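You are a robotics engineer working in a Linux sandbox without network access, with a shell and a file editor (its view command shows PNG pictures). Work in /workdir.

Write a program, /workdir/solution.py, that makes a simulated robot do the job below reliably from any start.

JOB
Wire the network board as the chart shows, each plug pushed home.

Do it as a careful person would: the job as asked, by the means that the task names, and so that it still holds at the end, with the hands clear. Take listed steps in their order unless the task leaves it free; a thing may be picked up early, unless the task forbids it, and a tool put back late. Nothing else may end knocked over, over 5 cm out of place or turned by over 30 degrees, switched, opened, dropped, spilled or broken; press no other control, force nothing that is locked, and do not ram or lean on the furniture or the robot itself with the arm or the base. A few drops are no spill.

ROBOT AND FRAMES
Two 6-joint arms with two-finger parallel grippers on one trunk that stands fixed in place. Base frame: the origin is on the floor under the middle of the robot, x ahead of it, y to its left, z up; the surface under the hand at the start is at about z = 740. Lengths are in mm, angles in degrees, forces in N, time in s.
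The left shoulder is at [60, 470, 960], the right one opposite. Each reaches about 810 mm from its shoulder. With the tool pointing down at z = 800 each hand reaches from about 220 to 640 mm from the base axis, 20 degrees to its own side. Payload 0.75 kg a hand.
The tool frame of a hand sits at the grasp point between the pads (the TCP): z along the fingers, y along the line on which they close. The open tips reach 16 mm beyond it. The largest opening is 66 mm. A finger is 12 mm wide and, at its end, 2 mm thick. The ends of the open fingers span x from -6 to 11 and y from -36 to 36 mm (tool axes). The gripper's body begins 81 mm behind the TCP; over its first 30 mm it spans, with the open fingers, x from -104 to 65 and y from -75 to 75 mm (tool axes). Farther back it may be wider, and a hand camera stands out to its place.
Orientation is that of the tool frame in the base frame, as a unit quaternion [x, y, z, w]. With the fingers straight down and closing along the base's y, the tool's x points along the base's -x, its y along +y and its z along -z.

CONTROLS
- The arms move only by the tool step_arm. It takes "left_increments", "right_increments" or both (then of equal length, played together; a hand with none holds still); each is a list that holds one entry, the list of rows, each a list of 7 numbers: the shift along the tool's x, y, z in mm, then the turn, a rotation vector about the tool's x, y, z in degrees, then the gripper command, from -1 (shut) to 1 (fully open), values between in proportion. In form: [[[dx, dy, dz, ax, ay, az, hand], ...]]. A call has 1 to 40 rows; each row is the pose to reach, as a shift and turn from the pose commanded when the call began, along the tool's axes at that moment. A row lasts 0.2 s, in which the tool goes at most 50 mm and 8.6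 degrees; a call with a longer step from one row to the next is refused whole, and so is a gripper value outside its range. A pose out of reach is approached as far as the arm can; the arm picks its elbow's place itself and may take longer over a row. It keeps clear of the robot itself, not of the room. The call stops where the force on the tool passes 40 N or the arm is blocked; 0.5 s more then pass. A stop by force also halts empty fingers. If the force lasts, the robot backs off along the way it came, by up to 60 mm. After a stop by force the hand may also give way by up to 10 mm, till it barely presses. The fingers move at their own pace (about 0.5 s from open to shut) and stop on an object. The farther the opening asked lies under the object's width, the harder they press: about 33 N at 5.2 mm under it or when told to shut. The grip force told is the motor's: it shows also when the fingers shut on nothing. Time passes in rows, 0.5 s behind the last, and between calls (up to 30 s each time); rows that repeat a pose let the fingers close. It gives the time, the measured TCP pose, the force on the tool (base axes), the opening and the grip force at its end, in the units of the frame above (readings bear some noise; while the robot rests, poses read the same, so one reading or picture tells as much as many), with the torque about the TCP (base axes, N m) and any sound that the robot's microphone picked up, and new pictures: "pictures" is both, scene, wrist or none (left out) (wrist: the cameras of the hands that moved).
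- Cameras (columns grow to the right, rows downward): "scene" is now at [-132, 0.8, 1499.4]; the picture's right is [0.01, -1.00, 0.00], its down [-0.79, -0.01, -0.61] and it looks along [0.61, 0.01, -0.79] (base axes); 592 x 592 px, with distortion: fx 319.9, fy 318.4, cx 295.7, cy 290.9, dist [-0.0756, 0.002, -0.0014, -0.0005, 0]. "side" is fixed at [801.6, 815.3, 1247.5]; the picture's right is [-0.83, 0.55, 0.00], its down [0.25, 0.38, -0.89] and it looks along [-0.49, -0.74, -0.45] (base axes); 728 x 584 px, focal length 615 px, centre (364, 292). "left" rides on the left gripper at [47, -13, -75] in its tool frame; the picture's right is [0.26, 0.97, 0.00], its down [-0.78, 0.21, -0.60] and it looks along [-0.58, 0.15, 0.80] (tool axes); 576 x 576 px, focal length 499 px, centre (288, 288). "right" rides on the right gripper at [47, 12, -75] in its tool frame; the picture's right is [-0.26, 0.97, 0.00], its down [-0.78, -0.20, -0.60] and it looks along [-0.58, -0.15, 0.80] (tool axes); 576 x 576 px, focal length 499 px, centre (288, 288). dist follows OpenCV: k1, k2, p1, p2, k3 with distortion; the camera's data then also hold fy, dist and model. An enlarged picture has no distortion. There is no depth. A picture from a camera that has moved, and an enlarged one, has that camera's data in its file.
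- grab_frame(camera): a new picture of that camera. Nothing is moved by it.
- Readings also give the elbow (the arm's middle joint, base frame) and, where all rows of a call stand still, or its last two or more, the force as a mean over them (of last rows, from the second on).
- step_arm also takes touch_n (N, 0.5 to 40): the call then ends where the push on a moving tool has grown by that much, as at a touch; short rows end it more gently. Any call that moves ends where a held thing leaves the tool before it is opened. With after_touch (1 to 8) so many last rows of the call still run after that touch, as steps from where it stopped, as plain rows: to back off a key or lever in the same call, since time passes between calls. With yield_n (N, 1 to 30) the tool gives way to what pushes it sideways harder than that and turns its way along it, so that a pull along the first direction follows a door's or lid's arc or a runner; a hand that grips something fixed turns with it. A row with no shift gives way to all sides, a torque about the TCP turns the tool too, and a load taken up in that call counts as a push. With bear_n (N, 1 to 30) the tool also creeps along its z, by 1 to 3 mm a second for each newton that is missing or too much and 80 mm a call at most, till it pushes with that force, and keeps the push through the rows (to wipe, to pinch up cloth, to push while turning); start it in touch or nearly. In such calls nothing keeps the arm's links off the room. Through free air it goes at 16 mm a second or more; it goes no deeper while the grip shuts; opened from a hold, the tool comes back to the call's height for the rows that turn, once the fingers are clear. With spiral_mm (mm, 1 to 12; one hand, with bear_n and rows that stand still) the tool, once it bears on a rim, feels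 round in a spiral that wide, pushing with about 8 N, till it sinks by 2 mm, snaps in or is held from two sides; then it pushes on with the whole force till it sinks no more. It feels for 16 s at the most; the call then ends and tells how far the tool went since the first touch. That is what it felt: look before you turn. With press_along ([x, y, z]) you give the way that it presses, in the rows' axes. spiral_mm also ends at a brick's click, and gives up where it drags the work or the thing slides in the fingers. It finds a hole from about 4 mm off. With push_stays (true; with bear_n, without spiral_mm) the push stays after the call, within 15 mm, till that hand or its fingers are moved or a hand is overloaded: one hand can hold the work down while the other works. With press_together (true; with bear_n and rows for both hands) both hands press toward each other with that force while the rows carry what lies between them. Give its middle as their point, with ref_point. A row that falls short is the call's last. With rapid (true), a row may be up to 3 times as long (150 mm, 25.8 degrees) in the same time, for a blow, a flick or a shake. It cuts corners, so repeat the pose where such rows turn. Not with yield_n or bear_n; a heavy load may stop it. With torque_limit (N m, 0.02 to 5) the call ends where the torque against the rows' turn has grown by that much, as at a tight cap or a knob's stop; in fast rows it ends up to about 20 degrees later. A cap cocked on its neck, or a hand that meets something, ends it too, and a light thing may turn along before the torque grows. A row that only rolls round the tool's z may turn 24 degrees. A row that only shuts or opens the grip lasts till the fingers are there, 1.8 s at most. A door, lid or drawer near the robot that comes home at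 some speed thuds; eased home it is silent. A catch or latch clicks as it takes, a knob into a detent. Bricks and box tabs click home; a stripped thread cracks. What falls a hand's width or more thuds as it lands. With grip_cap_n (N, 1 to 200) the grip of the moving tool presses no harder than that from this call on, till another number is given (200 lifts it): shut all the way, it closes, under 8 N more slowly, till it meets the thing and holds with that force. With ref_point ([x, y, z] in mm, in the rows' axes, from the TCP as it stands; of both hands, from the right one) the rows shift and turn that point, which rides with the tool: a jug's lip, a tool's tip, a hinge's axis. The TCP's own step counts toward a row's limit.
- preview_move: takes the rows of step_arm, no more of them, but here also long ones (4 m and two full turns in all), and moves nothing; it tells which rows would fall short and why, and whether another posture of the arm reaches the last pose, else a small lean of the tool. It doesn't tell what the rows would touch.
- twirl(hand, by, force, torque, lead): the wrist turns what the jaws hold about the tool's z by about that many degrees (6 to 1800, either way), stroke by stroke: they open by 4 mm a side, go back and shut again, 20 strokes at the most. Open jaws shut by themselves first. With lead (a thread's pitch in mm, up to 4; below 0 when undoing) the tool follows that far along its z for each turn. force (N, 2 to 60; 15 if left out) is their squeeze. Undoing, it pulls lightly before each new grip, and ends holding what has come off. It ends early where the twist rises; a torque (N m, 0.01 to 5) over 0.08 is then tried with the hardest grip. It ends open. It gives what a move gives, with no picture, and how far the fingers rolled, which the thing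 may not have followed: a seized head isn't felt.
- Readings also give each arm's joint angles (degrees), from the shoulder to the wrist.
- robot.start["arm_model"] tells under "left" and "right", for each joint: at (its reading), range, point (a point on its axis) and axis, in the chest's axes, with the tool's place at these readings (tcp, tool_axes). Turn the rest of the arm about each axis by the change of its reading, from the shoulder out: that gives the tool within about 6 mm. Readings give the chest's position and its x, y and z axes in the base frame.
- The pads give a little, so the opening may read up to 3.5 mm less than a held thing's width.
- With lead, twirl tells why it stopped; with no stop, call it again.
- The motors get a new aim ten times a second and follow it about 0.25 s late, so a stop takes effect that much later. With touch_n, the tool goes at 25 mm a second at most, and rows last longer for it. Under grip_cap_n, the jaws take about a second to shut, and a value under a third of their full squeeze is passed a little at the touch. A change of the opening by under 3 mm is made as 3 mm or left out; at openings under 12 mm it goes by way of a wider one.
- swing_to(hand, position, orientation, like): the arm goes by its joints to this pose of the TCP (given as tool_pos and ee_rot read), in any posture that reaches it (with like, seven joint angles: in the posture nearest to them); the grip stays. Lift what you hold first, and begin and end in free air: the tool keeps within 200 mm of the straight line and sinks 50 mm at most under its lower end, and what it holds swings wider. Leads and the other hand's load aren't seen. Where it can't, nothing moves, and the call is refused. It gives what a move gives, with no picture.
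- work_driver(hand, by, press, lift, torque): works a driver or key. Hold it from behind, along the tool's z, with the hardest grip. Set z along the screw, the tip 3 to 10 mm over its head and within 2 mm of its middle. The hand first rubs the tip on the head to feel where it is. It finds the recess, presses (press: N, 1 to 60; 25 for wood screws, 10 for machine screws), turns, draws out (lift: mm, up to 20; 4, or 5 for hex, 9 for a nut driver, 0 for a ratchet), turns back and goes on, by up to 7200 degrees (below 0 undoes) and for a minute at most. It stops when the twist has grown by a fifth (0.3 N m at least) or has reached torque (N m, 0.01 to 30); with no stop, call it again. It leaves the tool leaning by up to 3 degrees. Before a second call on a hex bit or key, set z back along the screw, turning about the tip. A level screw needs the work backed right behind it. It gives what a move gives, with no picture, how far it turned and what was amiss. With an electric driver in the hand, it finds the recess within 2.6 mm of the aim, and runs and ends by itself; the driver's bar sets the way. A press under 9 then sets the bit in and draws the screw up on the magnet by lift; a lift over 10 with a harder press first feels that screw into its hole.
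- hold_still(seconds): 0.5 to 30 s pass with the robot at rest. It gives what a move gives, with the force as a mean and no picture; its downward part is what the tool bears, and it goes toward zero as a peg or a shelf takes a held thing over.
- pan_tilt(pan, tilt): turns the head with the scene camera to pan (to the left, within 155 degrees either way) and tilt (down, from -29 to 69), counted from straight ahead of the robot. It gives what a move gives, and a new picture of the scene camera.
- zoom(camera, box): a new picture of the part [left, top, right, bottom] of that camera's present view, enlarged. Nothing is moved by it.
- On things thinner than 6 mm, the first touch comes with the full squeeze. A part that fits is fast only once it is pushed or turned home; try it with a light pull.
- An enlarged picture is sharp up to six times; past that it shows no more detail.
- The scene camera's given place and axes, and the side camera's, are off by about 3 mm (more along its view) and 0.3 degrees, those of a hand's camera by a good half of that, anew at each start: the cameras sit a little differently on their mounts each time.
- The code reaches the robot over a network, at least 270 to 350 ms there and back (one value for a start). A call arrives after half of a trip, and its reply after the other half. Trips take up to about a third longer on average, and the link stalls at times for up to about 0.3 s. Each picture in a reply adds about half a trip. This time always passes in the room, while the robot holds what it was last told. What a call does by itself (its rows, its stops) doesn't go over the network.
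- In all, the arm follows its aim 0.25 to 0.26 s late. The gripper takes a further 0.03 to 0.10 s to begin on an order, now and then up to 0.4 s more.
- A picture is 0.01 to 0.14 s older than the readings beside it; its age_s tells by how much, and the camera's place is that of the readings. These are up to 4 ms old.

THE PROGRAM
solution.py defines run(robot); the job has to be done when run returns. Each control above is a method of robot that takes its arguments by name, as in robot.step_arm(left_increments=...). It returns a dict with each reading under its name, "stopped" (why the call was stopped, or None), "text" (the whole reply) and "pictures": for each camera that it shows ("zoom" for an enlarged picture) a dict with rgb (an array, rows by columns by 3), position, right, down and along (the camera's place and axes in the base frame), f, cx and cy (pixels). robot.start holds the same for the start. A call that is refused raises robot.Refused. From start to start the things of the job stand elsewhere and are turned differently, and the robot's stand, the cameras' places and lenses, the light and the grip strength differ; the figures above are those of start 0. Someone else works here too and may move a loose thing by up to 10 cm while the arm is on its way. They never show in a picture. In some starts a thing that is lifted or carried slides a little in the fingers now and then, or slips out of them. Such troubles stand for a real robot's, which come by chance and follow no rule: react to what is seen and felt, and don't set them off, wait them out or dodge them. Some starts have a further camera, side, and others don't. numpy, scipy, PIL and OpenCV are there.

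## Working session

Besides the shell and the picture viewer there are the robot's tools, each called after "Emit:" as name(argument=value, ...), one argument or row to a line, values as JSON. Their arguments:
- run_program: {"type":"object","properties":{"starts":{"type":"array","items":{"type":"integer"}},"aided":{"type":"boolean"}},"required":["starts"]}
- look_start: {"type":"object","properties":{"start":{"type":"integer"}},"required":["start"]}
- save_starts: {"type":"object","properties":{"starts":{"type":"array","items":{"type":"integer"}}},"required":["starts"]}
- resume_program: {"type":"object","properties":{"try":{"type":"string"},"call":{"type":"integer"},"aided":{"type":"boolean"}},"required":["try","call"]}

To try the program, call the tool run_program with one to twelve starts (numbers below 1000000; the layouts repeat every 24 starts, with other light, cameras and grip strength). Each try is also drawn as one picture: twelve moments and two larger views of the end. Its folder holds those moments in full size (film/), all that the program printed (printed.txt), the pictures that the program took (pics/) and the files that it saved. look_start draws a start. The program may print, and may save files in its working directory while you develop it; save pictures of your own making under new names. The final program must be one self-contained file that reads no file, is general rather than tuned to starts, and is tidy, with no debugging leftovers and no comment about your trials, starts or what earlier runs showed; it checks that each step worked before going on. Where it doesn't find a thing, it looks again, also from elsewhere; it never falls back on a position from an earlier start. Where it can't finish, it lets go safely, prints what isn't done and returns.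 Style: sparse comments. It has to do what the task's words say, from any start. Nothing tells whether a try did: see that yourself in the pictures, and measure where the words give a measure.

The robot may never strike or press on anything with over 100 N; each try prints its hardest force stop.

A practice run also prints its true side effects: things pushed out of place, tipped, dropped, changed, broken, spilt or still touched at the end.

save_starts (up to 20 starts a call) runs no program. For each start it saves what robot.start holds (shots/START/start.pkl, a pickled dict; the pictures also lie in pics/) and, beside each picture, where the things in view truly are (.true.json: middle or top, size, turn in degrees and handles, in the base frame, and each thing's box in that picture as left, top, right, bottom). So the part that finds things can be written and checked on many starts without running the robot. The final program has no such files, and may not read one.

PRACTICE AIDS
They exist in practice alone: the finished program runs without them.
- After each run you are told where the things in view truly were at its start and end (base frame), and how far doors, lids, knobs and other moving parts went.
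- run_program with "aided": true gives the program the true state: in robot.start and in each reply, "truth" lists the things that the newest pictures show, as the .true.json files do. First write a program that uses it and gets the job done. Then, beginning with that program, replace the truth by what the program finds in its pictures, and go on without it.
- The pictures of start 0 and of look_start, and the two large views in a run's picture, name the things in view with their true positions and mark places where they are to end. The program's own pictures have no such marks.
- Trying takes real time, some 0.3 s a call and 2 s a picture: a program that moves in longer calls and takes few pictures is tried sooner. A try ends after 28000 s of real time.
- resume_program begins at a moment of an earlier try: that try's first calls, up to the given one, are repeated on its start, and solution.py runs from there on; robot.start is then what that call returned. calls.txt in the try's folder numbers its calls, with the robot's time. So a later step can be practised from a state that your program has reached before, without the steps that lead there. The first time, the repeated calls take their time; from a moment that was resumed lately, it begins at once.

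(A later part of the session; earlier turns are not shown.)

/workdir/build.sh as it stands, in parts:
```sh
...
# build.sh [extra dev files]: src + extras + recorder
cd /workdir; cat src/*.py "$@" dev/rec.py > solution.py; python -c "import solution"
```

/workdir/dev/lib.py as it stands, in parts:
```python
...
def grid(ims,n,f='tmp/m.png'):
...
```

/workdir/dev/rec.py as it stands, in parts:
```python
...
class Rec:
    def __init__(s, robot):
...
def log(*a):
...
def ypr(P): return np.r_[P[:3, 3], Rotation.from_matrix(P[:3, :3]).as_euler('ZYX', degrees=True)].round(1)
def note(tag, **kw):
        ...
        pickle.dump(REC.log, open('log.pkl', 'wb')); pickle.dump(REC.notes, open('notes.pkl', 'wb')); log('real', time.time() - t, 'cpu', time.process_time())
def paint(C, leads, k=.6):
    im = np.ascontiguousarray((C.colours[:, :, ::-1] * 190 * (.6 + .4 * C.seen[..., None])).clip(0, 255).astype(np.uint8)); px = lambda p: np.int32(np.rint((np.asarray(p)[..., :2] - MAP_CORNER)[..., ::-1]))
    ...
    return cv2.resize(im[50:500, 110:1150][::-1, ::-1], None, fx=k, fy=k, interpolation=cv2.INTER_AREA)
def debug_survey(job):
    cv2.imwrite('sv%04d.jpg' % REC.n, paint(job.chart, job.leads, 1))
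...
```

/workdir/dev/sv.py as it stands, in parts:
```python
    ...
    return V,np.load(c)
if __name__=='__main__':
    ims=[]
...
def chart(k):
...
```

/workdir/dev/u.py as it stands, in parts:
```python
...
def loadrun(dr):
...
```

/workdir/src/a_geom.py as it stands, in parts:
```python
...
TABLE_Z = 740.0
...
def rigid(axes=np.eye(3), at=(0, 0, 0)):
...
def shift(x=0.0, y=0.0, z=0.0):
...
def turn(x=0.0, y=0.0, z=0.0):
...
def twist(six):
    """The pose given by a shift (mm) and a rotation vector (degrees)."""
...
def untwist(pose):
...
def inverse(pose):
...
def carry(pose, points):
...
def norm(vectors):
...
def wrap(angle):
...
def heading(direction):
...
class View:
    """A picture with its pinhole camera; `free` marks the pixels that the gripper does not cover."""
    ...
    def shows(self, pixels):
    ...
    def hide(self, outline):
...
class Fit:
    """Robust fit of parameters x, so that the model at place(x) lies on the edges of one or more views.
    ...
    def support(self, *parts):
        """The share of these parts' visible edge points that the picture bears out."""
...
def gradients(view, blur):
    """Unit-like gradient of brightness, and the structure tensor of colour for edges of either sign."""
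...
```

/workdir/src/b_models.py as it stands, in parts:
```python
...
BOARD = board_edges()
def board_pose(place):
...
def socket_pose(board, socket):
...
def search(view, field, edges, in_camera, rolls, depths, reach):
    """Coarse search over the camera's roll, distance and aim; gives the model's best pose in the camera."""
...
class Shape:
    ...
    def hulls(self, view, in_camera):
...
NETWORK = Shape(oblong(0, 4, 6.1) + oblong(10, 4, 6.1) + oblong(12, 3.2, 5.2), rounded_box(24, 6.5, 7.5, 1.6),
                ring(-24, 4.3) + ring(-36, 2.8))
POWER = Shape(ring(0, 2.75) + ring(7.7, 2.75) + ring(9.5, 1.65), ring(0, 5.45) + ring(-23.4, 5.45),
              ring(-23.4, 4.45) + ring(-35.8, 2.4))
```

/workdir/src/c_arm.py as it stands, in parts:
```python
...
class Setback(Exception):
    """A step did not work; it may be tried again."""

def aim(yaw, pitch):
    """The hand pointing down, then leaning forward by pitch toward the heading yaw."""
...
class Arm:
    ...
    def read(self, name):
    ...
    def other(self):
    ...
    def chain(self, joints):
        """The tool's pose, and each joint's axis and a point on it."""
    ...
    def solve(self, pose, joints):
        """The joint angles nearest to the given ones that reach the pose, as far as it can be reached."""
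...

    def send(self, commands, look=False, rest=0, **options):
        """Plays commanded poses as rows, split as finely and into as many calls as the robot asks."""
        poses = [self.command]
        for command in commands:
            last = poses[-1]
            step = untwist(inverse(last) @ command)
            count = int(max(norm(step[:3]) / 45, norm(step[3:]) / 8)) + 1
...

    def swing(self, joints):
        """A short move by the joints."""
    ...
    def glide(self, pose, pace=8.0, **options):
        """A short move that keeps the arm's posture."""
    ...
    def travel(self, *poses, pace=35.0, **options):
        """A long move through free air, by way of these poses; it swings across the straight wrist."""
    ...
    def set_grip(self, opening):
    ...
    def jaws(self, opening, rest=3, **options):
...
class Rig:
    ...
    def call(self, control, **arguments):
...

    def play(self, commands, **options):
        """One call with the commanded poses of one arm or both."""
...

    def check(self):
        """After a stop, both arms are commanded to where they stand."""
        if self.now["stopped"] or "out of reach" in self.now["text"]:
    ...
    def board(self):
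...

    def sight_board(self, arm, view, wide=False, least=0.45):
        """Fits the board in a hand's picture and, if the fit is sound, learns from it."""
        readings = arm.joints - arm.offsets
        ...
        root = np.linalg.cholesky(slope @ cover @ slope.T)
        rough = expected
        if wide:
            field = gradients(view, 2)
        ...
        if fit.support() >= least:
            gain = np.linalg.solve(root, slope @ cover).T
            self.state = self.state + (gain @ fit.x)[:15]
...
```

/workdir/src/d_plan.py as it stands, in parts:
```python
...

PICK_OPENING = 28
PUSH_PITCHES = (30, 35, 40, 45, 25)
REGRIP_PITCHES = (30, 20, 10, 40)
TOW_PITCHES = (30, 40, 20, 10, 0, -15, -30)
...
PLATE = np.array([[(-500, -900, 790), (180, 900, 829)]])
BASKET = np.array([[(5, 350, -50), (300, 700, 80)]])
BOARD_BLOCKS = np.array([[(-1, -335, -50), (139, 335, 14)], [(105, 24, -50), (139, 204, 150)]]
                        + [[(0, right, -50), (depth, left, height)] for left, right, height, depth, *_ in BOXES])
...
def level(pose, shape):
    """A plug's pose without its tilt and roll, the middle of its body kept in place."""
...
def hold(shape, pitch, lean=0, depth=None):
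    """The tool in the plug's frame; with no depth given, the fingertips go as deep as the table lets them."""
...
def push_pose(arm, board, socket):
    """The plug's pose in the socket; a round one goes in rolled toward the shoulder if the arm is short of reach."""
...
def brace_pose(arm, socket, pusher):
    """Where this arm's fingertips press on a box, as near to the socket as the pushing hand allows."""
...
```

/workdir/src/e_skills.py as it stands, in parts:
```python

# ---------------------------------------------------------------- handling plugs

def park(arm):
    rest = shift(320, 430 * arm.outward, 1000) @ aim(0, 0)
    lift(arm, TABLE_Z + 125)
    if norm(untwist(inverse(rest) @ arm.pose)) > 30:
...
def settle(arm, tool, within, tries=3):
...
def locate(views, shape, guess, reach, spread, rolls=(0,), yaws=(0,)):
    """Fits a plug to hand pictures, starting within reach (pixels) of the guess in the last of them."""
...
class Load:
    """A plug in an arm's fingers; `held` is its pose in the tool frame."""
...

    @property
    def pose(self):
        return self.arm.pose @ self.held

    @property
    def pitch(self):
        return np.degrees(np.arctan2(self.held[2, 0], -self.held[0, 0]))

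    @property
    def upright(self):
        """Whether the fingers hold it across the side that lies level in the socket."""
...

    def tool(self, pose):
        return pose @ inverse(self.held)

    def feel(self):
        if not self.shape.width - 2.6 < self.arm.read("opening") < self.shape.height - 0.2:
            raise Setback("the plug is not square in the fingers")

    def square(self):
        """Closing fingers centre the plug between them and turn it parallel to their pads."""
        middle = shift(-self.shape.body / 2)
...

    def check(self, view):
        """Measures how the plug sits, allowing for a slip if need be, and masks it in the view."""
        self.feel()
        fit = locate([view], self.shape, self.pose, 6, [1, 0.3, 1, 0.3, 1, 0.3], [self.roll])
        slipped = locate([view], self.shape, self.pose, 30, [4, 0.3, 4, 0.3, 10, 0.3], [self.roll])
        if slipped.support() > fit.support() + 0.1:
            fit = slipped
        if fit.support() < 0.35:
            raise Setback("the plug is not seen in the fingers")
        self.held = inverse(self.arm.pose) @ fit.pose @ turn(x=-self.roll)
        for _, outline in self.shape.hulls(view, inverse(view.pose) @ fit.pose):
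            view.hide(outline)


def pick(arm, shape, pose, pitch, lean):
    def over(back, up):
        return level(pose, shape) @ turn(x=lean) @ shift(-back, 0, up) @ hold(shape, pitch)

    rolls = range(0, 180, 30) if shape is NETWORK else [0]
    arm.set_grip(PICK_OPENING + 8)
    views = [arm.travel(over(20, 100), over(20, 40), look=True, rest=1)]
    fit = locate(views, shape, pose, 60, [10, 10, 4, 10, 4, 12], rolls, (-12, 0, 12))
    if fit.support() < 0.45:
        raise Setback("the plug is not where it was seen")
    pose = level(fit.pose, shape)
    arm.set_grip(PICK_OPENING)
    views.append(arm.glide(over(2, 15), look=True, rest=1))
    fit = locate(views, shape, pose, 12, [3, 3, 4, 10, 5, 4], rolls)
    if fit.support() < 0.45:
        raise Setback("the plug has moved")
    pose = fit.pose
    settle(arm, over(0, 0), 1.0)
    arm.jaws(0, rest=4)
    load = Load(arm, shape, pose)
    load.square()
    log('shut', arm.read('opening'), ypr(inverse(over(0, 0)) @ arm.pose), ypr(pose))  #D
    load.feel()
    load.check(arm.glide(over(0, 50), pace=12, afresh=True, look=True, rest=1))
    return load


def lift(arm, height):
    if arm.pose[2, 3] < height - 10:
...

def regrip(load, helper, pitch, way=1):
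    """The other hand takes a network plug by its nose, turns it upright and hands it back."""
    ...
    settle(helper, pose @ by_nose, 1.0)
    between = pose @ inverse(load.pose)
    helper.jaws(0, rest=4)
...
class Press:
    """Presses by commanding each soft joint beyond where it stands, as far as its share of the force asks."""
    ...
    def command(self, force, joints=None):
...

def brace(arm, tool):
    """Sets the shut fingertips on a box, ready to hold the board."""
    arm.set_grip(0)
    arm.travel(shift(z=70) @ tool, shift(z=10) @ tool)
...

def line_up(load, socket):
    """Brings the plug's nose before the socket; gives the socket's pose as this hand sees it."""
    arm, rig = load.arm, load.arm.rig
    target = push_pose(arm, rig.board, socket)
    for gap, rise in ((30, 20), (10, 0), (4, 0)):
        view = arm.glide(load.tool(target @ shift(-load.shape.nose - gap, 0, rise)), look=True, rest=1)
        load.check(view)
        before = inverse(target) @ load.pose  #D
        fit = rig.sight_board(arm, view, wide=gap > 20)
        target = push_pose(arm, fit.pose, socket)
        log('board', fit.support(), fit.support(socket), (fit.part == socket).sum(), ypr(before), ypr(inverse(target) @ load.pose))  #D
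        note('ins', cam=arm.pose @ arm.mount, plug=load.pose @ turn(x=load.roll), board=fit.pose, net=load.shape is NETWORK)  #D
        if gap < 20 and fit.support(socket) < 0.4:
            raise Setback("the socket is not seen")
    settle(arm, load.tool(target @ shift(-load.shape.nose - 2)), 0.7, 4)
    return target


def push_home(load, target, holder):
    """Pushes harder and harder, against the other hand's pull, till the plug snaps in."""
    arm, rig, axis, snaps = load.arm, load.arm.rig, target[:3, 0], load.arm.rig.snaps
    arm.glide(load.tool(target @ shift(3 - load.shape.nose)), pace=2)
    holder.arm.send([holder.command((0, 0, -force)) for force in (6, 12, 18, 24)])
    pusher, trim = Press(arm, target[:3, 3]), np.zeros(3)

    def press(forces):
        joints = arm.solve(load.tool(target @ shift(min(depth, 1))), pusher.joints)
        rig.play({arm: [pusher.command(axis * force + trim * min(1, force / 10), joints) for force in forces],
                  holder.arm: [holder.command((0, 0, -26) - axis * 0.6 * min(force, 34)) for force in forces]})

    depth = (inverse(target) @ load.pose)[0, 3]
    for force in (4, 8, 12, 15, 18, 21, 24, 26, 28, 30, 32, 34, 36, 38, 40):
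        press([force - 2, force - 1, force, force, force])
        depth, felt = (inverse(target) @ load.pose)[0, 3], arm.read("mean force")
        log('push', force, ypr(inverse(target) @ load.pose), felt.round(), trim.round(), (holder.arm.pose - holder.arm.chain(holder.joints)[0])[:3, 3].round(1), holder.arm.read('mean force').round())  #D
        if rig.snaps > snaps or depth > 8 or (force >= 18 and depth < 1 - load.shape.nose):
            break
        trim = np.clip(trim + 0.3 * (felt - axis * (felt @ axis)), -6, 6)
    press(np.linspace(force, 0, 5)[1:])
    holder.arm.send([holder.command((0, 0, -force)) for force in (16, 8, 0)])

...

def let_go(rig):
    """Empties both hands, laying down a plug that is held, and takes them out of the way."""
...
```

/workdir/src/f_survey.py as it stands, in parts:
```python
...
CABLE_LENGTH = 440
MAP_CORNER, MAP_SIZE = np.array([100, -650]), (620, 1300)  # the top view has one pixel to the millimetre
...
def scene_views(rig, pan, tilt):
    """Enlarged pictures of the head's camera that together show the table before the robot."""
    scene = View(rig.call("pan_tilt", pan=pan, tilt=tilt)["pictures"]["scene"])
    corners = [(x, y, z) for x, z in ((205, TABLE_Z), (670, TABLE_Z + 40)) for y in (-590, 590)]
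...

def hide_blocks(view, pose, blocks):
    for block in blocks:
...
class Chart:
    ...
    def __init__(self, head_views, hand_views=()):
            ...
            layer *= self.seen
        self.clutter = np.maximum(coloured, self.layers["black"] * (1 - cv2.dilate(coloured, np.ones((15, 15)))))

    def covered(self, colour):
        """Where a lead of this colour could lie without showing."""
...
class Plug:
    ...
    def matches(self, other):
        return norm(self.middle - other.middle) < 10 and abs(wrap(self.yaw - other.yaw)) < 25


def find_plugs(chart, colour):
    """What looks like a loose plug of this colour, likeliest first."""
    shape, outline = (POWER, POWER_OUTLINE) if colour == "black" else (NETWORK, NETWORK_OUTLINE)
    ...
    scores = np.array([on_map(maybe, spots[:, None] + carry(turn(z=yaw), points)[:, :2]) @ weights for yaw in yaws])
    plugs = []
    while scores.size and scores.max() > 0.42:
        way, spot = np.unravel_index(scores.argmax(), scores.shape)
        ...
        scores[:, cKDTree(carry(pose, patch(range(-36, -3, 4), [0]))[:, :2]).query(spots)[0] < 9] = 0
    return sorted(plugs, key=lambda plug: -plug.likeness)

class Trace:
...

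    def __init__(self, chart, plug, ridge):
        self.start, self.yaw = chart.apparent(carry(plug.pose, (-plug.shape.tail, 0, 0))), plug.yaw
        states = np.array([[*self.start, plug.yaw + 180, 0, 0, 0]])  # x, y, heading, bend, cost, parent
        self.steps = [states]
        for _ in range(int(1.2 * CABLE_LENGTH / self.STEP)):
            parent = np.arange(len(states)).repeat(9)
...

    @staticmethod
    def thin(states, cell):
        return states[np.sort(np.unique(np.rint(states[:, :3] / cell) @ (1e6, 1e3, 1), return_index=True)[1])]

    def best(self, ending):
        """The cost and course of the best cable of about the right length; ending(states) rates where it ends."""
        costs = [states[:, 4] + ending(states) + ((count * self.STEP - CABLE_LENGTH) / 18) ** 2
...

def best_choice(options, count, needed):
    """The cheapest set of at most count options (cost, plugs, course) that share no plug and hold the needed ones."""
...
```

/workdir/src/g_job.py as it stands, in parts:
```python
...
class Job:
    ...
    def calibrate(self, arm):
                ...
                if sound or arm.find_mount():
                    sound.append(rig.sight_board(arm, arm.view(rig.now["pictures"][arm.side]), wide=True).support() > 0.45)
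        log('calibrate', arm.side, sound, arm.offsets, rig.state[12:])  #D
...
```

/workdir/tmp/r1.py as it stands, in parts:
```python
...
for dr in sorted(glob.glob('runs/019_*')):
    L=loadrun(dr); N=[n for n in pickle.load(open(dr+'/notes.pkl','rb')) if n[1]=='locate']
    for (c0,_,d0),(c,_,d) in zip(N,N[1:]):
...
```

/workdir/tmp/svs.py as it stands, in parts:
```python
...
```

```bash
cd /workdir; cp -r src tmp/src019; cat > tmp/p1.py <<'E'
from ed import *
between('    def send(self, commands, look=False, rest=0, **options):','    def swing(self','''    def send(self, commands, look=False, rest=0, **options):
        """Plays commanded poses, then rests for so many rows; gives the hand camera's view if asked."""
        self.rig.play({self: commands + ([self.command] + commands)[-1:] * rest}, look, **options)
        return self.view(self.rig.now["pictures"][self.side]) if look else None

''')
between('    def play(self, commands, **options):','    def check(self):\n        """After','''    def play(self, commands, look=False, **options):
        """Plays the commanded poses of one arm or both, split into as many rows and calls as the robot asks."""
        rows = [[arm.command for arm in commands]]
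        for poses in zip(*commands.values()):
            moves = [(last, untwist(inverse(last) @ pose)) for last, pose in zip(rows[-1], poses)]
            count = 1 + int(max(max(norm(step[:3]) / 45, norm(step[3:]) / 8) for _, step in moves))
            rows += [[last @ twist(step * (k + 1) / count) for last, step in moves] for k in range(count)]
        for first in range(1, len(rows), 40):
            batch = dict(zip(commands, zip(*rows[first:first + 40])))
            for arm, poses in batch.items():
                options[f"{arm.side}_increments"] = [[[*untwist(inverse(arm.command) @ pose).tolist(), arm.grip]
                                                      for pose in poses]]
            self.call("step_arm", pictures="wrist" if look and first + 40 >= len(rows) else "none", **options)
            for arm, poses in batch.items():
                arm.command = poses[-1]
            self.check()

''')
rep('''    def sight_board(self, arm, view, wide=False, least=0.45):
        """Fits the board in a hand's picture and, if the fit is sound, learns from it."""''','''    def sight_board(self, arm, view, reach=0):
        """Fits the board in a hand's picture, searching within reach (pixels), and learns from a sound fit."""''')
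between('        rough = expected\n        if wide:','            gain = np.linalg.solve','''        starts = [expected]
        if reach:
            field, doubt = gradients(view, 2), np.linspace(-reach, reach, 11)
            rough = search(view, field, BOARD, expected, 0.1 * doubt, 0.18 * doubt[1::2], reach)
            starts.append(search(view, field, BOARD, rough, (-1, 0, 1), (-4, 0, 4), 14))
        fit = max((Fit([view], lambda *_: BOARD, lambda x: view.pose @ twist(root @ x) @ expected, np.ones(6),
                       np.linalg.solve(root, untwist(rough @ inverse(expected))), (10, 8, 6, 4, 3, 2), noise=1.5)
                   for rough in starts), key=Fit.support)
        if fit.support() > 0.45:
''')
rep('''[arm.side]), wide=True).support() > 0.45)''','''[arm.side]), 80).support() > 0.45)''')

between('    @property\n    def roll(self):','    def tool(self, pose):','''    @property
    def rolls(self):
        """The turns about its own axis that agree with the fingers' opening."""
        if self.shape is POWER or self.arm.read("opening") < 14.8:
            return [90 if self.upright else 0]
        sides = self.shape.width, self.shape.height
        off_corner = np.degrees(np.arccos(min(1, (self.arm.read("opening") + PAD_GIVE) / norm(sides))))
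        return [way * (heading(sides) + off) for way in (1, -1) for off in (off_corner, -off_corner)]

''')
between('    def feel(self):','    def square(self):','''    def feel(self):
        widest = self.shape.width if self.shape is POWER else norm((self.shape.width, self.shape.height))
        if not self.shape.width - 1.4 < self.arm.read("opening") + PAD_GIVE < widest + 1:
            raise Setback("the fingers do not hold the plug's body")

''')
between('    def check(self, view):','def lift(arm','''    def check(self, view):
        """Measures how the plug sits, allowing for a slip, and masks it in the view; tells whether it shows."""
        self.feel()
        loose = 0.3 if len(self.rolls) == 1 else 8
        fit = locate([view], self.shape, self.pose, 6, [1, 0.3, 1, loose, 1, 0.3], self.rolls)
        slipped = locate([view], self.shape, self.pose, 30, [4, 0.3, 4, loose, 10, 0.3], self.rolls)
        if slipped.support() > fit.support() + 0.1:
            fit = slipped
        if fit.support() > 0.35:
            self.held = inverse(self.arm.pose) @ unroll(fit.pose, self.pose)[0]
        for _, outline in self.shape.hulls(view, inverse(view.pose) @ fit.pose):
            view.hide(outline)
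        return fit.support() > 0.35


def unroll(pose, like):
    """A plug's pose turned about its axis to lie like another, and the roll that this takes away."""
    roll = heading((inverse(like) @ pose)[1:3, 1])
    return pose @ turn(x=-roll), roll


def grasp(arm, shape, pose, pitch, lean, opening=PICK_OPENING, depth=None):
    """Finds the plug with the hand's camera and shuts the fingers on its body."""
    def over(back, up):
        return level(pose, shape) @ turn(x=lean) @ shift(-back, 0, up) @ hold(shape, pitch, depth=depth)

    rolls = range(0, 180, 30) if shape is NETWORK else [0]
    arm.set_grip(PICK_OPENING + 8)
    views = [arm.travel(over(20, 100), over(20, 40), look=True, rest=1)]
    fit = locate(views, shape, pose, 60, [10, 10, 4, 10, 4, 12], rolls, (-12, 0, 12))
    if fit.support() < 0.4:
        raise Missing("the plug is not where it was seen")
    pose = level(fit.pose, shape)
    arm.set_grip(PICK_OPENING)
    views.append(arm.glide(over(2, 15), look=True, rest=1))
    fit = locate(views, shape, pose, 12, [3, 3, 4, 10, 5, 4], rolls)
    backward = locate(views, shape, fit.pose @ shift(-shape.body) @ turn(z=180), 6, [3, 3, 4, 10, 5, 4])
    if fit.support() < max(0.42, backward.support()):
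        raise Missing("the plug does not lie as it was seen")
    pose = fit.pose
    if opening < PICK_OPENING:
        arm.set_grip(opening)
        settle(arm, over(0, 12), 0.7)
    settle(arm, over(0, 0), 1.0)
    arm.jaws(0, rest=4)
    load = Load(arm, shape, pose)
    load.square()
    log('shut', arm.read('opening'), ypr(inverse(over(0, 0)) @ arm.pose), ypr(pose))  #D
    load.feel()
    return load


def pick(arm, *grip):
    load = grasp(arm, *grip)
    load.check(arm.glide(load.tool(load.pose @ shift(z=50)), pace=12, afresh=True, look=True, rest=1))
    return load


''')
rep('''def aim(yaw, pitch):''','''class Missing(Setback):
    """A closer look shows no plug where one was expected."""


def aim(yaw, pitch):''')
rep('PICK_OPENING = 28\n','PICK_OPENING = 28\nPAD_GIVE = 1.25  # the opening reads this much less than the width of what is held\n')

between('def regrip(load, helper','    between = pose @ inverse(load.pose)','''def regrip(load, pitch, way):
    """The other hand takes a network plug by its nose, turns it upright and hands it back."""
    arm, helper, shape = load.arm, load.arm.other, load.shape
    meeting = shift(345, 40 * arm.outward, 880) @ turn(z=-110 * arm.outward)
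    by_nose = shift(18) @ aim(180, 90) @ shift(-3)
    lift(arm, TABLE_Z + 100)
    load.check(arm.travel(load.tool(meeting), pace=25, look=True, rest=1))
    pose, loose = load.pose, 1 if len(load.rolls) == 1 else 10
    helper.set_grip(PICK_OPENING + 8)
    views = [helper.travel(pose @ shift(90, 0, 30) @ by_nose, pose @ shift(35) @ by_nose, look=True, rest=1)]
    pose, _ = unroll(locate(views, shape, pose, 50, [5, 5, 5, loose, 2, 1.5], load.rolls).pose, pose)
    helper.set_grip(PICK_OPENING)
    views.append(helper.glide(pose @ shift(12) @ by_nose, look=True, rest=1))
    fit = locate(views, shape, pose, 12, [3, 3, 3, loose, 1, 1], load.rolls)
    if fit.support() < 0.35:
        raise Setback("the other hand does not see the plug")
    pose, rolled = unroll(fit.pose, pose)
    roll = 90 * (way if abs(rolled) < 15 else np.sign(rolled)) - rolled
    by_nose = turn(x=(rolled + 45) % 90 - 45) @ by_nose
    log('rolled', rolled, roll, load.rolls)  #D
    if loose > 1:
        helper.glide(pose @ shift(14) @ by_nose)
    settle(helper, pose @ by_nose, 1.0)
''')
between('def line_up(load, socket):','def let_go(rig)','''def line_up(load, socket):
    """Brings the plug's nose into the socket's mouth; gives the socket's pose as this hand sees it."""
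    arm, rig = load.arm, load.arm.rig
    target = push_pose(arm, rig.board, socket)
    for gap, rise, reach in ((30, 20, 24), (10, 0, 24), (4, 0, 0)):
        view = arm.glide(load.tool(target @ shift(-load.shape.nose - gap, 0, rise)), look=True, rest=1)
        if not load.check(view) and gap < 20:
            raise Setback("the plug is not seen in the fingers")
        before = inverse(target) @ load.pose  #D
        fit = rig.sight_board(arm, view, reach)
        target = push_pose(arm, fit.pose if fit.support() > 0.3 else rig.board, socket)
        log('board', fit.support(), fit.support(socket), (fit.part == socket).sum(), ypr(before), ypr(inverse(target) @ load.pose))  #D
        note('ins', cam=arm.pose @ arm.mount, plug=load.pose @ turn(x=90), board=fit.pose, net=load.shape is NETWORK)  #D
        if gap < 20 and min(fit.support(), fit.support(socket) - 0.1) < 0.3:
            raise Setback("the socket is not seen")
    settle(arm, load.tool(target @ shift(-load.shape.nose - 2)), 0.7, 4)
    arm.glide(load.tool(target @ shift(3 - load.shape.nose)), pace=2)
    return target


def push_home(load, target, holder):
    """Pushes harder and harder, against the other hand's pull, till the plug snaps in; gives the depth reached.
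    Rocking the push up and down works it past the friction in the joints."""
    arm, rig, axis, snaps = load.arm, load.arm.rig, target[:3, 0], load.arm.rig.snaps
    pusher, trim, depth = Press(arm, target[:3, 3]), np.zeros(3), (inverse(target) @ load.pose)[0, 3]

    def press(rows):
        joints = arm.solve(load.tool(target @ shift(min(depth, 1))), pusher.joints)
        rig.play({arm: [pusher.command(axis * push + (trim + (0, 0, rock)) * min(1, push / 12), joints)
                        for push, rock in rows],
                  holder.arm: [holder.command((0, 0, -26) - axis * 0.6 * min(push, 34)) for push, _ in rows]})

    try:
        holder.arm.send([holder.command((0, 0, -force)) for force in (6, 12, 18, 24)])
        for force in (4, 8, 12, 15, 18, 21, 24, 27, 30, 33, 36, 39, 42):
            snapped = rig.snaps > snaps
            press([(force - 3 * snapped, rock) for rock in ROCKING])
            depth, felt = (inverse(target) @ load.pose)[0, 3], arm.read("mean force")
            log('push', force, ypr(inverse(target) @ load.pose), felt.round(), trim.round(), (holder.arm.pose - holder.arm.chain(holder.joints)[0])[:3, 3].round(1), holder.arm.read('mean force').round())  #D
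            if snapped or depth > 8 or (force >= 15 and depth < 1 - load.shape.nose):
                break
            if force < 22:
                trim = np.clip(trim + 0.3 * (felt - axis * (felt @ axis)), -5, 5)
        press([(push, 0) for push in np.linspace(force, 0, 6)[1:]])
        holder.arm.send([holder.command((0, 0, -force)) for force in (16, 8, 0)])
    except Setback as stop:
        print(f"the push was cut short: {stop}")
    rig.cover[12:, 12:] += np.diag([9, 9, 0.5])
    return depth


def insert(load, socket):
    """Pushes the held plug into the socket and lets go of it there."""
    arm, helper, rig, snaps = load.arm, load.arm.other, load.arm.rig, load.arm.rig.snaps
    lift(arm, TABLE_Z + 90)
    for reach in (24, 60):
        target = push_pose(arm, rig.board, socket)
        view = arm.travel(load.tool(target @ shift(-70, 0, 45)), pace=25, look=True, rest=1)
        load.check(view)
        fit = rig.sight_board(arm, view, reach)
        log('first sight', fit.support())  #D
        holder = brace(helper, socket, load.tool(target))
        target = line_up(load, socket)
        if push_home(load, target, holder) > 4 - load.shape.nose or rig.snaps > snaps:
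            return leave_socket(arm)
        arm.glide(shift(*-35 * target[:3, 0]) @ arm.pose, pace=4, afresh=True)
        helper.rise(30)
    raise Setback("the plug does not enter the socket")


def push_again(arm, shape, socket, pitch):
    """Takes hold of a plug that sticks in its socket and pushes it on."""
    target = push_pose(arm, arm.rig.board, socket)
    holder = brace(arm.other, socket, target @ hold(shape, pitch))
    load = grasp(arm, shape, target @ shift(-4), pitch, unroll(target, arm.rig.board)[1], depth=8)
    push_home(load, rigid(target[:3, :3], load.pose[:3, 3]) @ shift(3), holder)
    leave_socket(arm)


def leave_socket(arm):
    arm.jaws(PICK_OPENING)
    arm.glide(shift(-15, 0, 40) @ arm.pose, afresh=True)
    arm.other.rise(30)


''')
rep('''def brace(arm, tool):
    """Sets the shut fingertips on a box, ready to hold the board."""
''','''def brace(arm, socket, pusher):
    """Sets the shut fingertips on a box, ready to hold the board against the pushing hand."""
    tool = brace_pose(arm, socket, pusher)
    if tool is None:
        raise Setback("there is no place to hold the board")
''')
rep('''# ---------------------------------------------------------------- handling plugs
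''','''# ---------------------------------------------------------------- handling plugs

ROCKING = (0, 5, 5, -5, -5, 5, 5, -5, -5, 0, 0, 0)

''')
E
PYTHONPATH=tmp python tmp/p1.py; python tmp/svs.py 019_start64 0 400 .53
```

```text
(no output)
```

View /workdir/tmp/m.png

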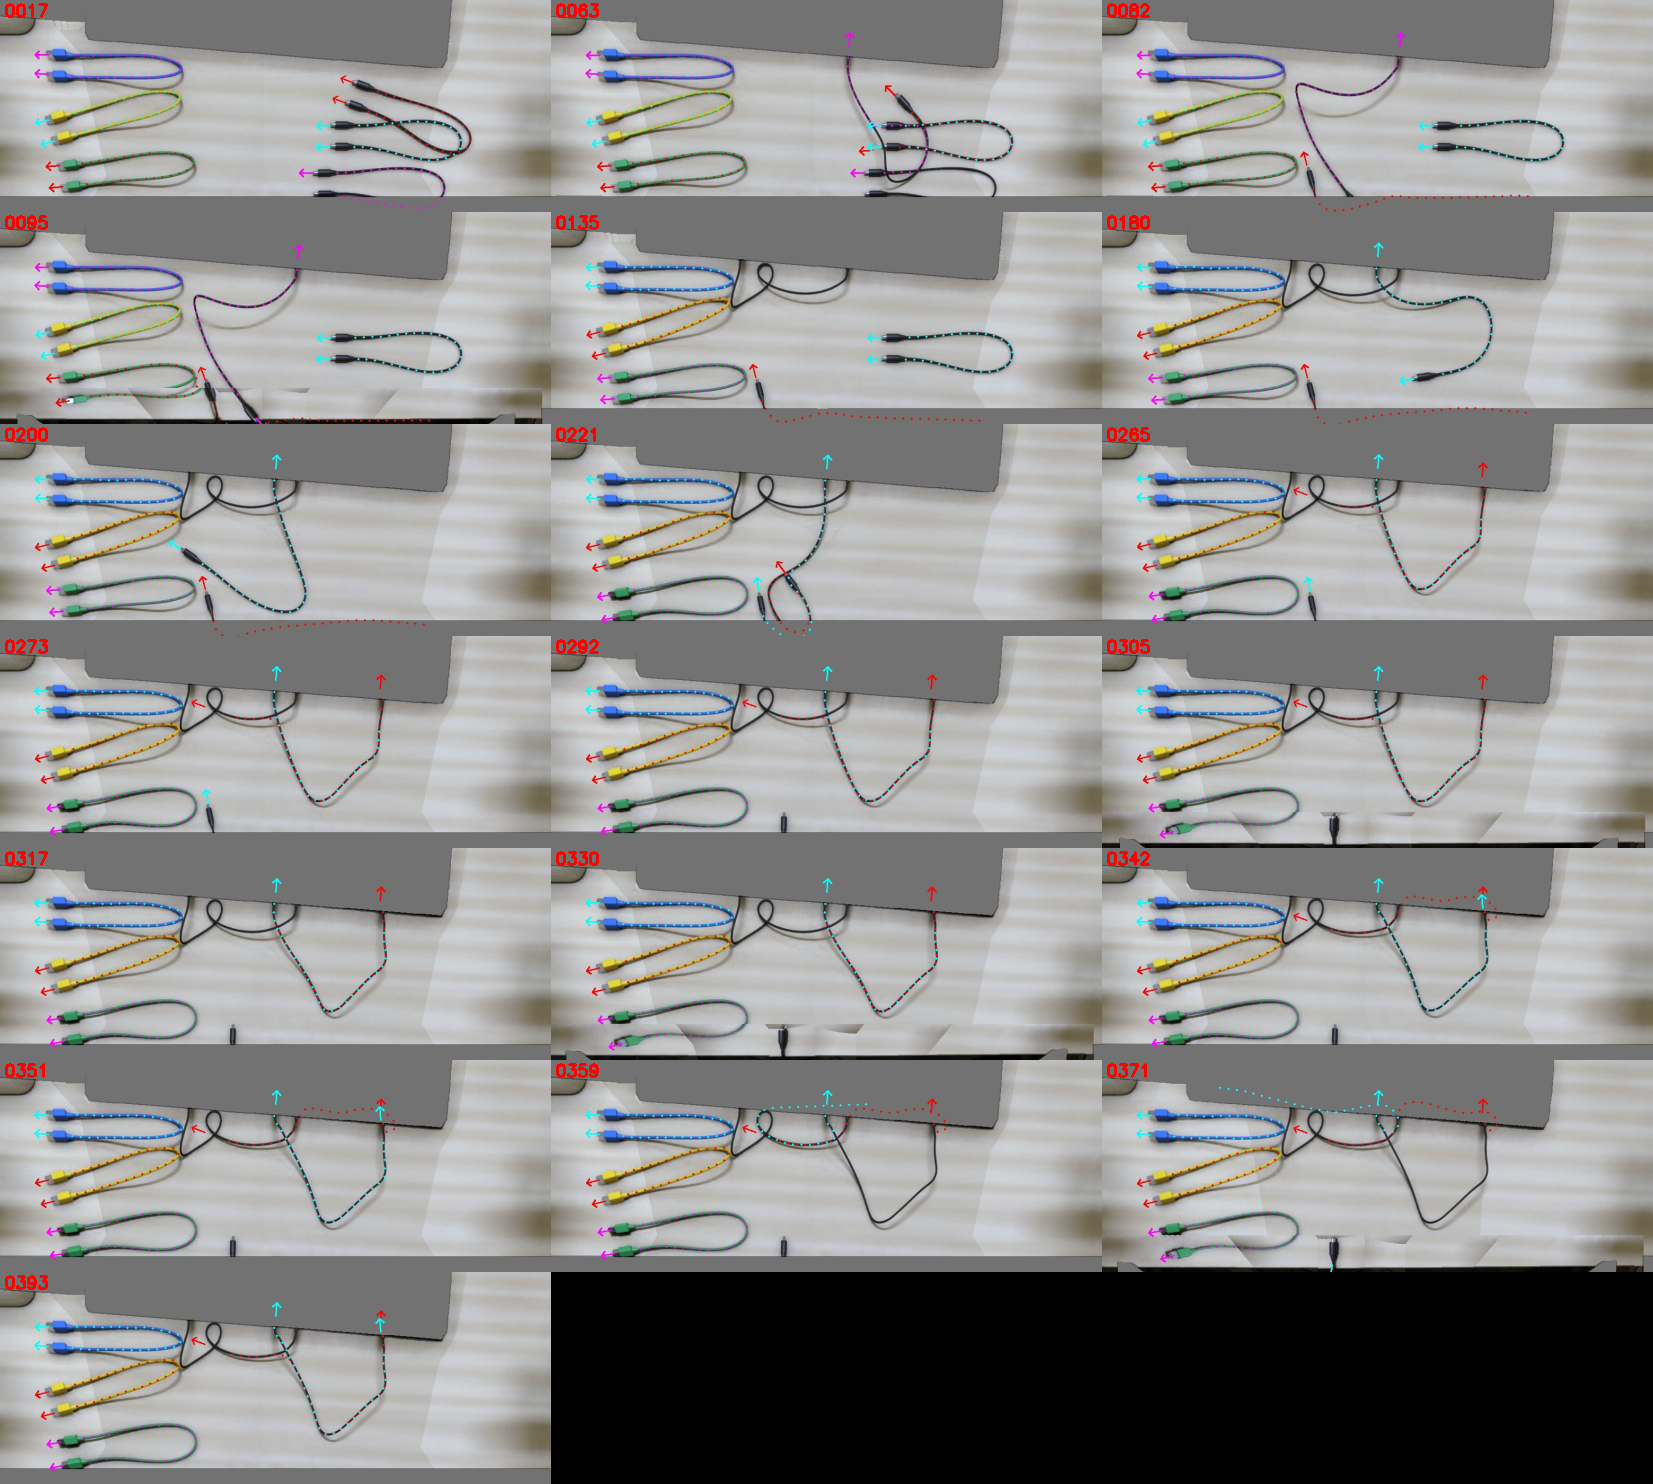

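```bash
cd /workdir; tail -n1 runs/019_*/log.txt | grep real; cat > tmp/p2.py <<'E'
from ed import *
between('def best_choice(options',None,'''def shared_steps(course, other):
    """For how many steps two courses run together, beyond what a crossing accounts for."""
    between = np.r_[other, (other[1:] + other[:-1]) / 2]
    return max(0, (cKDTree(between).query(course)[0] < 3.5).sum() - 3) if len(course) and len(other) else 0


def best_choice(options, count, needed):
    """The cheapest set of at most count options (cost, plugs, course) that share no plug and hold the needed ones."""
    best = 1e3 * len(needed), []
    for index, option in enumerate(options if count else []):
        cost, plugs, course = option
        rest = [(other_cost + 2 * shared_steps(course, other_course), others, other_course)
                for other_cost, others, other_course in options[index + 1:] if count > 1 and not set(others) & set(plugs)]
        more, chosen = best_choice(rest, count - 1, needed - set(plugs))
        if cost + more < best[0]:
            best = cost + more, [option] + chosen
    return best


def rate_leads(chart, plugs, ridge, earlier):
    """Every plug alone and every pair as (cost, plugs, course); the earlier leads weigh in."""
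    traces = {plug: Trace(chart, plug, ridge) for plug in plugs}
    known = {plug: index for plug in plugs for index, lead in enumerate(earlier) if any(map(plug.matches, lead))}
    for index, plug in enumerate(plugs):
        untraced = 66 if plug.shape is POWER else 45
        cost, plug.cable = traces[plug].best(lambda states: 30 * on_map(chart.open, states))
        yield np.clip(cost, 12, 30) - 60 * plug.likeness, [plug], plug.cable
        for other in [other for other in plugs[index + 1:] if other.socket is None]:
            cost, course = traces[plug].best(traces[other].arrival)
            along, beside, _ = carry(inverse(plug.pose), other.pose[:3, 3])
            twins = abs(along) < 10 and abs(beside) < 52 and abs(wrap(plug.yaw - other.yaw)) < 18
            memory = 0 if {plug, other} - set(known) else -8 if known[plug] == known[other] else 25
            yield (min(cost, untraced) - 60 * (plug.likeness + other.likeness) - 6 * twins + memory,
                   [plug, other], course if cost < untraced else course[:0])


def find_leads(chart, colour, count, finished, seated, earlier, refuted):
    """Up to count unfinished leads of a colour, each as its one or two known plugs, a seated one first.
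    The finished leads, then the clearest, claim their cable before the others are traced."""
    unseen = 0.88 * chart.covered(colour) * ramp(ndimage.distance_transform_edt(1 - chart.seen), 200, 30)
    ridge = np.float32(np.maximum(ramp(cv2.GaussianBlur(chart.layers[colour], (0, 0), 1.5), 0, 0.85), unseen))
    ends = seated + [plug for lead in finished for plug in lead]
    for plug in ends:
        ridge -= 4 * stroke([chart.apparent(plug.middle)] * 2, 26)
    loose = [plug for plug in find_plugs(chart, colour, refuted)
             if all(norm(plug.middle[:2] - Trace.origin(chart, end)) > 16 for end in ends)]
    plugs, leads = seated + loose[:2 * count + 2], []

    def claim(course):
        ridge[...] *= 1 - 0.45 * stroke(course, 6) * chart.seen
        for plug in plugs:
            if plug.likeness < 0.65 and (norm(course - plug.middle[:2]) < 8).any():
                plug.likeness -= 0.25

    for one, other in finished:
        claim(Trace(chart, one, ridge).best(Trace(chart, other, ridge, 0).arrival)[1])
    while len(leads) < count:
        options = [option for option in rate_leads(chart, plugs, ridge, earlier) if option[0] < 0]
        chosen = best_choice(sorted(options, key=lambda option: option[0]), count - len(leads), set(seated) & set(plugs))[1]
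        if not chosen:
            break
        _, lead, course = chosen[0]
        lead[0].cost = _ + 60 * sum(p.likeness for p in lead)  #D
        plugs = [plug for plug in plugs if plug not in lead]
        leads.append(lead)
        if len(course):
            lead[-1].cable, lead[0].cable = course[::-1], course
            claim(course)
    return leads
''')
rep('''    def __init__(self, chart, plug, ridge):
        self.start, self.yaw = chart.apparent(carry(plug.pose, (-plug.shape.tail, 0, 0))), plug.yaw
''','''    def __init__(self, chart, plug, ridge, length=1.2 * CABLE_LENGTH):
        self.start, self.yaw = self.origin(chart, plug), plug.yaw
''')
rep('range(int(1.2 * CABLE_LENGTH / self.STEP))','range(int(length / self.STEP))')
rep('''    @staticmethod
    def thin(''','''    @staticmethod
    def origin(chart, plug):
        return chart.apparent(carry(plug.pose, (-plug.shape.tail, 0, 0)))

    @staticmethod
    def thin(''')
rep('''def hide_blocks(view''','''def stroke(course, width):
    """A layer of the top view that marks a course."""
    pixels = np.int32(np.rint(np.asarray(course) - MAP_CORNER))[:, ::-1]
    return cv2.polylines(np.zeros(MAP_SIZE, np.float32), [np.ascontiguousarray(pixels)], False, 1, width)


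def hide_blocks(view''')
rep('''def find_plugs(chart, colour):
    """What looks like a loose plug of this colour, likeliest first."""''','''def find_plugs(chart, colour, refuted):
    """What looks like a loose plug of this colour and has not proved to be none, likeliest first."""''')
rep('''    plugs = []
    while scores.size''','''    for plug in refuted:
        scores[np.ix_(abs(wrap(yaws - plug.yaw)) < 40, norm(spots - plug.middle[:2]) < 10)] = 0
    plugs = []
    while scores.size''')
rep('''    return sorted(plugs, key=lambda plug: -plug.likeness)''','''    return sorted((plug for plug in plugs if plug.likeness > 0.35), key=lambda plug: -plug.likeness)''')
rep('''        self.clutter = np.maximum(coloured, self.layers["black"] * (1 - cv2.dilate(coloured, np.ones((15, 15)))))
''','''        self.clutter = np.maximum(coloured, self.layers["black"] * (1 - cv2.dilate(coloured, np.ones((15, 15)))))
        self.open = cv2.erode(self.seen, np.ones((71, 71)))
''')
rep('return norm(self.middle - other.middle) < 10 and abs','return norm(self.middle - other.middle) < 10 and abs')
E
PYTHONPATH=tmp python tmp/p2.py; cat > dev/rs.py <<'E'
"""rs.py RUN [from to]: replays the surveys of a run (head views only) -> tmp/m.png"""
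from lib import *
import time
src=open('dev/rec.py').read(); exec(src[src.index('def paint'):src.index('def debug_survey')])
def charts(run,a=0,b=9999):
    dr='runs/'+run; L=loadrun(dr)
    for n,tag,d in pickle.load(open(dr+'/notes.pkl','rb')):
        if tag!='job' or not a<=n<=b: continue
        k=max(i for i in L if i<=n and L[i][1]=='pan_tilt')+1; V=[]
        while k in L and L[k][1]=='zoom': V.append(View(load(L[k][3]['pictures']['zoom']['file']))); k+=1
        B=board_pose(d['state'][12:])
        for v in V:
            v.pose=shift(*d['state'][12:14]-d['place'][:2])@v.pose
            for pose,blocks in ((shift(5),PLATE),(B,BOARD_BLOCKS),(B@shift(25),BASKET)): hide_blocks(v,pose,blocks)
        yield n,Chart(V),B,d
if __name__=='__main__':
    ims=[];leads=[];old=set()
    for n,C,B,d in charts(sys.argv[1],*map(int,sys.argv[2:4])):
        t=time.time(); S=d['snapped']; ends={s:Plug('black',socket_pose(B,s),socket=s) for s in S}
        W=[w[1:] for w in WIRES if w[0]=='black']; fin=[[ends[s] for s in w] for w in W if set(w)<=S]; beg=[ends[s] for w in W for s in w if s in S and not set(w)<=S]
        if len(fin)==3: break
        loose=find_plugs(C,'black',[])
        for s in beg:
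            if s.socket not in old:
                gone=[l for l in leads if not all(any(p.matches(q) for q in loose) for p in l)]
                if gone: gone[0].append(s)
        old=S; leads=find_leads(C,'black',3-len(fin),fin,beg,leads,[])
        print(n,'%.1fs'%(time.time()-t),' | '.join('c%.0f '%l[0].cost+' '.join('%d,%d,%d(%.2f)'%(*p.middle[:2],p.yaw,p.likeness) if p.socket is None else '#%d'%p.socket for p in l) for l in leads),[round(float(p.likeness),2) for p in loose])
        im=paint(C,leads,.6)[:240,150:]; im=im.copy(); cv2.putText(im,str(n),(4,16),0,.55,(0,0,255),2); ims.append(im)
    grid(ims,min(3,len(ims)))
E
python dev/rs.py 019_start48 0 300;  python dev/rs.py 019_start61; python dev/rs.py 019_start53; python dev/rs.py 019_start64 0 221
```

```text
[591 1640s] real 2873.1 cpu 239.51
[362 1029s] real 1697.62 cpu 177.06
[659 1703s] real 3070.81 cpu 214.85
[408 1236s] real 2020.63 cpu 234.48
17 3.4s c9 358,-147,90(0.87) 318,-147,90(0.85) | c9 393,-157,95(0.85) 432,-151,95(0.80) | c17 264,-110,85(0.85) [0.87, 0.85, 0.85, 0.85, 0.8, 0.49]
62 3.4s c19 #7 370,-127,85(0.49) | c19 318,-147,90(0.84) 361,-192,90(0.10) | c17 264,-110,85(0.85) [0.85, 0.84, 0.49, 0.46, 0.35]
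76 3.2s c14 #7 373,-122,90(0.65) | c7 318,-147,90(0.84) 357,-155,85(0.38) | c17 264,-110,85(0.85) [0.85, 0.84, 0.65, 0.46, 0.38]
96 3.2s c22 #7 347,139,55(0.90) | c6 336,-151,100(0.67) 318,-146,90(0.63) | c17 264,-110,85(0.82) [0.9, 0.82, 0.67, 0.63, 0.47]
136 2.5s c-2 336,-151,100(0.67) 318,-146,90(0.66) | c17 264,-109,85(0.85) [0.85, 0.67, 0.66, 0.48]
203 2.3s c-1 338,-152,100(0.59) 319,-147,90(0.55) | c21 #6 [0.59, 0.55, 0.46]
216 2.2s c-1 338,-152,100(0.59) 320,-146,90(0.55) | c21 #6 [0.59, 0.55, 0.46]
235 2.6s c19 #6 307,-51,14(0.80) | c-2 338,-152,100(0.57) 319,-150,90(0.56) [0.8, 0.57, 0.56, 0.47]
278 1.7s c-1 319,-148,90(0.66) 337,-151,100(0.66) [0.66, 0.66, 0.45]
296 2.0s c-2 337,-151,100(0.66) 319,-148,90(0.66) [0.66, 0.66, 0.58, 0.46]
17 5.0s c3 320,-145,90(0.87) 360,-146,90(0.86) | c9 388,-160,90(0.82) 429,-161,90(0.82) | c16 270,-177,90(0.92) [0.92, 0.87, 0.86, 0.82, 0.82, 0.53, 0.5, 0.46, 0.46, 0.45]
60 5.2s c7 #7 316,-139,70(0.85) | c-3 388,-160,90(0.80) 429,-163,90(0.65) | c15 270,-177,90(0.92) [0.92, 0.85, 0.8, 0.65, 0.54, 0.53, 0.52, 0.47, 0.44]
81 5.0s c-5 388,-159,90(0.83) 429,-163,90(0.81) | c23 #7 344,71,50(0.90) | c16 271,-177,90(0.89) [0.9, 0.89, 0.83, 0.81, 0.67, 0.51, 0.47]
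156 2.9s c-6 388,-160,90(0.84) 429,-161,90(0.82) | c16 271,-176,90(0.92) [0.92, 0.84, 0.82, 0.55, 0.46, 0.43]
197 3.6s c23 #6 396,-123,5(0.73) | c15 271,-177,90(0.74) [0.74, 0.73, 0.58, 0.52, 0.47, 0.44, 0.42]
217 3.8s c61 #6 366,37,-24(0.82) | c14 270,-176,90(0.93) [0.93, 0.82, 0.56, 0.46, 0.46, 0.45, 0.44, 0.44, 0.37]
260 2.6s c15 270,-176,90(0.91) [0.91, 0.57, 0.52, 0.45, 0.45]
298 2.7s c19 #10 [0.56, 0.56, 0.52, 0.47, 0.43, 0.42]
311 2.7s c19 #10 [0.56, 0.51, 0.46, 0.46, 0.43, 0.43]
17 5.1s c2 317,-146,90(0.88) 356,-146,90(0.82) | c4 403,-191,95(0.84) 441,-186,100(0.83) | c9 278,-79,100(0.85) 240,-85,95(0.76) [0.88, 0.85, 0.84, 0.83, 0.82, 0.76, 0.5, 0.46, 0.45, 0.45, 0.42, 0.41]
60 5.8s c-5 278,-79,100(0.85) 240,-85,95(0.76) | c2 317,-146,90(0.89) 355,-146,90(0.49) | c19 #7 [0.89, 0.85, 0.76, 0.49, 0.47, 0.44, 0.42, 0.4, 0.38]
73 5.6s c-5 278,-79,100(0.85) 240,-85,95(0.76) | c2 317,-146,90(0.89) 355,-146,90(0.49) | c19 #7 [0.89, 0.85, 0.76, 0.49, 0.45, 0.45, 0.42, 0.41, 0.4]
89 5.5s c2 317,-146,90(0.88) 345,-141,95(0.84) | c16 #7 343,136,45(0.87) | c5 240,-85,95(0.76) 278,-77,100(0.27) [0.88, 0.87, 0.84, 0.76, 0.52, 0.47, 0.46, 0.39, 0.37]
134 3.8s c-6 317,-146,90(0.89) 345,-141,95(0.84) | c3 278,-78,100(0.85) 240,-85,95(0.78) [0.89, 0.85, 0.84, 0.78, 0.48, 0.47, 0.47, 0.37, 0.36]
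189 4.1s c-5 240,-85,95(0.79) 277,-80,100(0.56) | c25 296,-52,85(0.60) 292,-128,115(0.40) [0.79, 0.6, 0.56, 0.46, 0.4, 0.35]
240 3.0s c10 240,-82,95(0.44) 253,-85,115(0.39) | c21 288,-124,105(0.51) [0.51, 0.5, 0.49, 0.44, 0.39]
259 2.8s c4 240,-82,95(0.44) 253,-85,115(0.40) | c21 288,-124,105(0.51) [0.51, 0.5, 0.49, 0.44, 0.4]
302 3.3s c31 #10 308,-274,-90(0.49) [0.52, 0.49, 0.48, 0.46, 0.45, 0.44]
314 3.2s c30 #10 241,-83,95(0.26) [0.51, 0.5, 0.48, 0.48, 0.45, 0.44]
327 3.3s c21 #10 241,-83,95(0.26) | c18 305,-284,-95(0.34) [0.59, 0.51, 0.49, 0.47, 0.46, 0.44]
335 3.1s c21 #10 241,-83,95(0.26) | c19 305,-284,-95(0.34) [0.59, 0.51, 0.49, 0.48, 0.45, 0.44]
347 3.8s c21 #10 241,-83,95(0.26) | c18 305,-284,-95(0.34) [0.59, 0.51, 0.5, 0.49, 0.45, 0.44]
359 4.0s c21 #10 241,-83,95(0.26) | c18 305,-284,-95(0.34) [0.59, 0.51, 0.49, 0.49, 0.46, 0.44, 0.41]
17 5.9s c1 322,-145,90(0.84) 362,-146,90(0.81) | c4 398,-173,70(0.79) 436,-188,70(0.75) | c16 273,-113,90(0.84) [0.84, 0.84, 0.81, 0.79, 0.75, 0.53, 0.49, 0.45, 0.36]
63 5.4s c-7 362,-146,90(0.82) 322,-146,90(0.79) | c23 #7 404,-165,45(0.79) | c16 273,-114,90(0.77) [0.82, 0.79, 0.79, 0.77, 0.53, 0.45, 0.44, 0.42]
82 4.1s c-7 322,-146,90(0.85) 362,-147,90(0.85) | c28 #7 | c21 267,107,14(0.71) [0.85, 0.85, 0.71, 0.56, 0.45, 0.43]
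95 3.9s c-7 362,-147,90(0.85) 322,-146,90(0.85) | c28 #7 | c21 267,107,14(0.70) [0.85, 0.85, 0.7, 0.54, 0.45, 0.45]
135 3.9s c-7 321,-146,90(0.85) 362,-146,90(0.83) | c22 266,107,14(0.70) [0.85, 0.83, 0.7, 0.53, 0.5, 0.45, 0.43]
180 3.1s c16 #6 288,-110,100(0.89) | c22 266,106,14(0.70) [0.89, 0.7, 0.49, 0.46, 0.45]
200 3.2s c19 #6 351,141,55(0.92) | c22 266,106,14(0.70) [0.92, 0.7, 0.54, 0.46, 0.45, 0.45, 0.43]
221 3.6s c22 #6 301,46,35(0.76) | c22 263,103,10(0.66) [0.76, 0.66, 0.51, 0.48, 0.46, 0.44]
```

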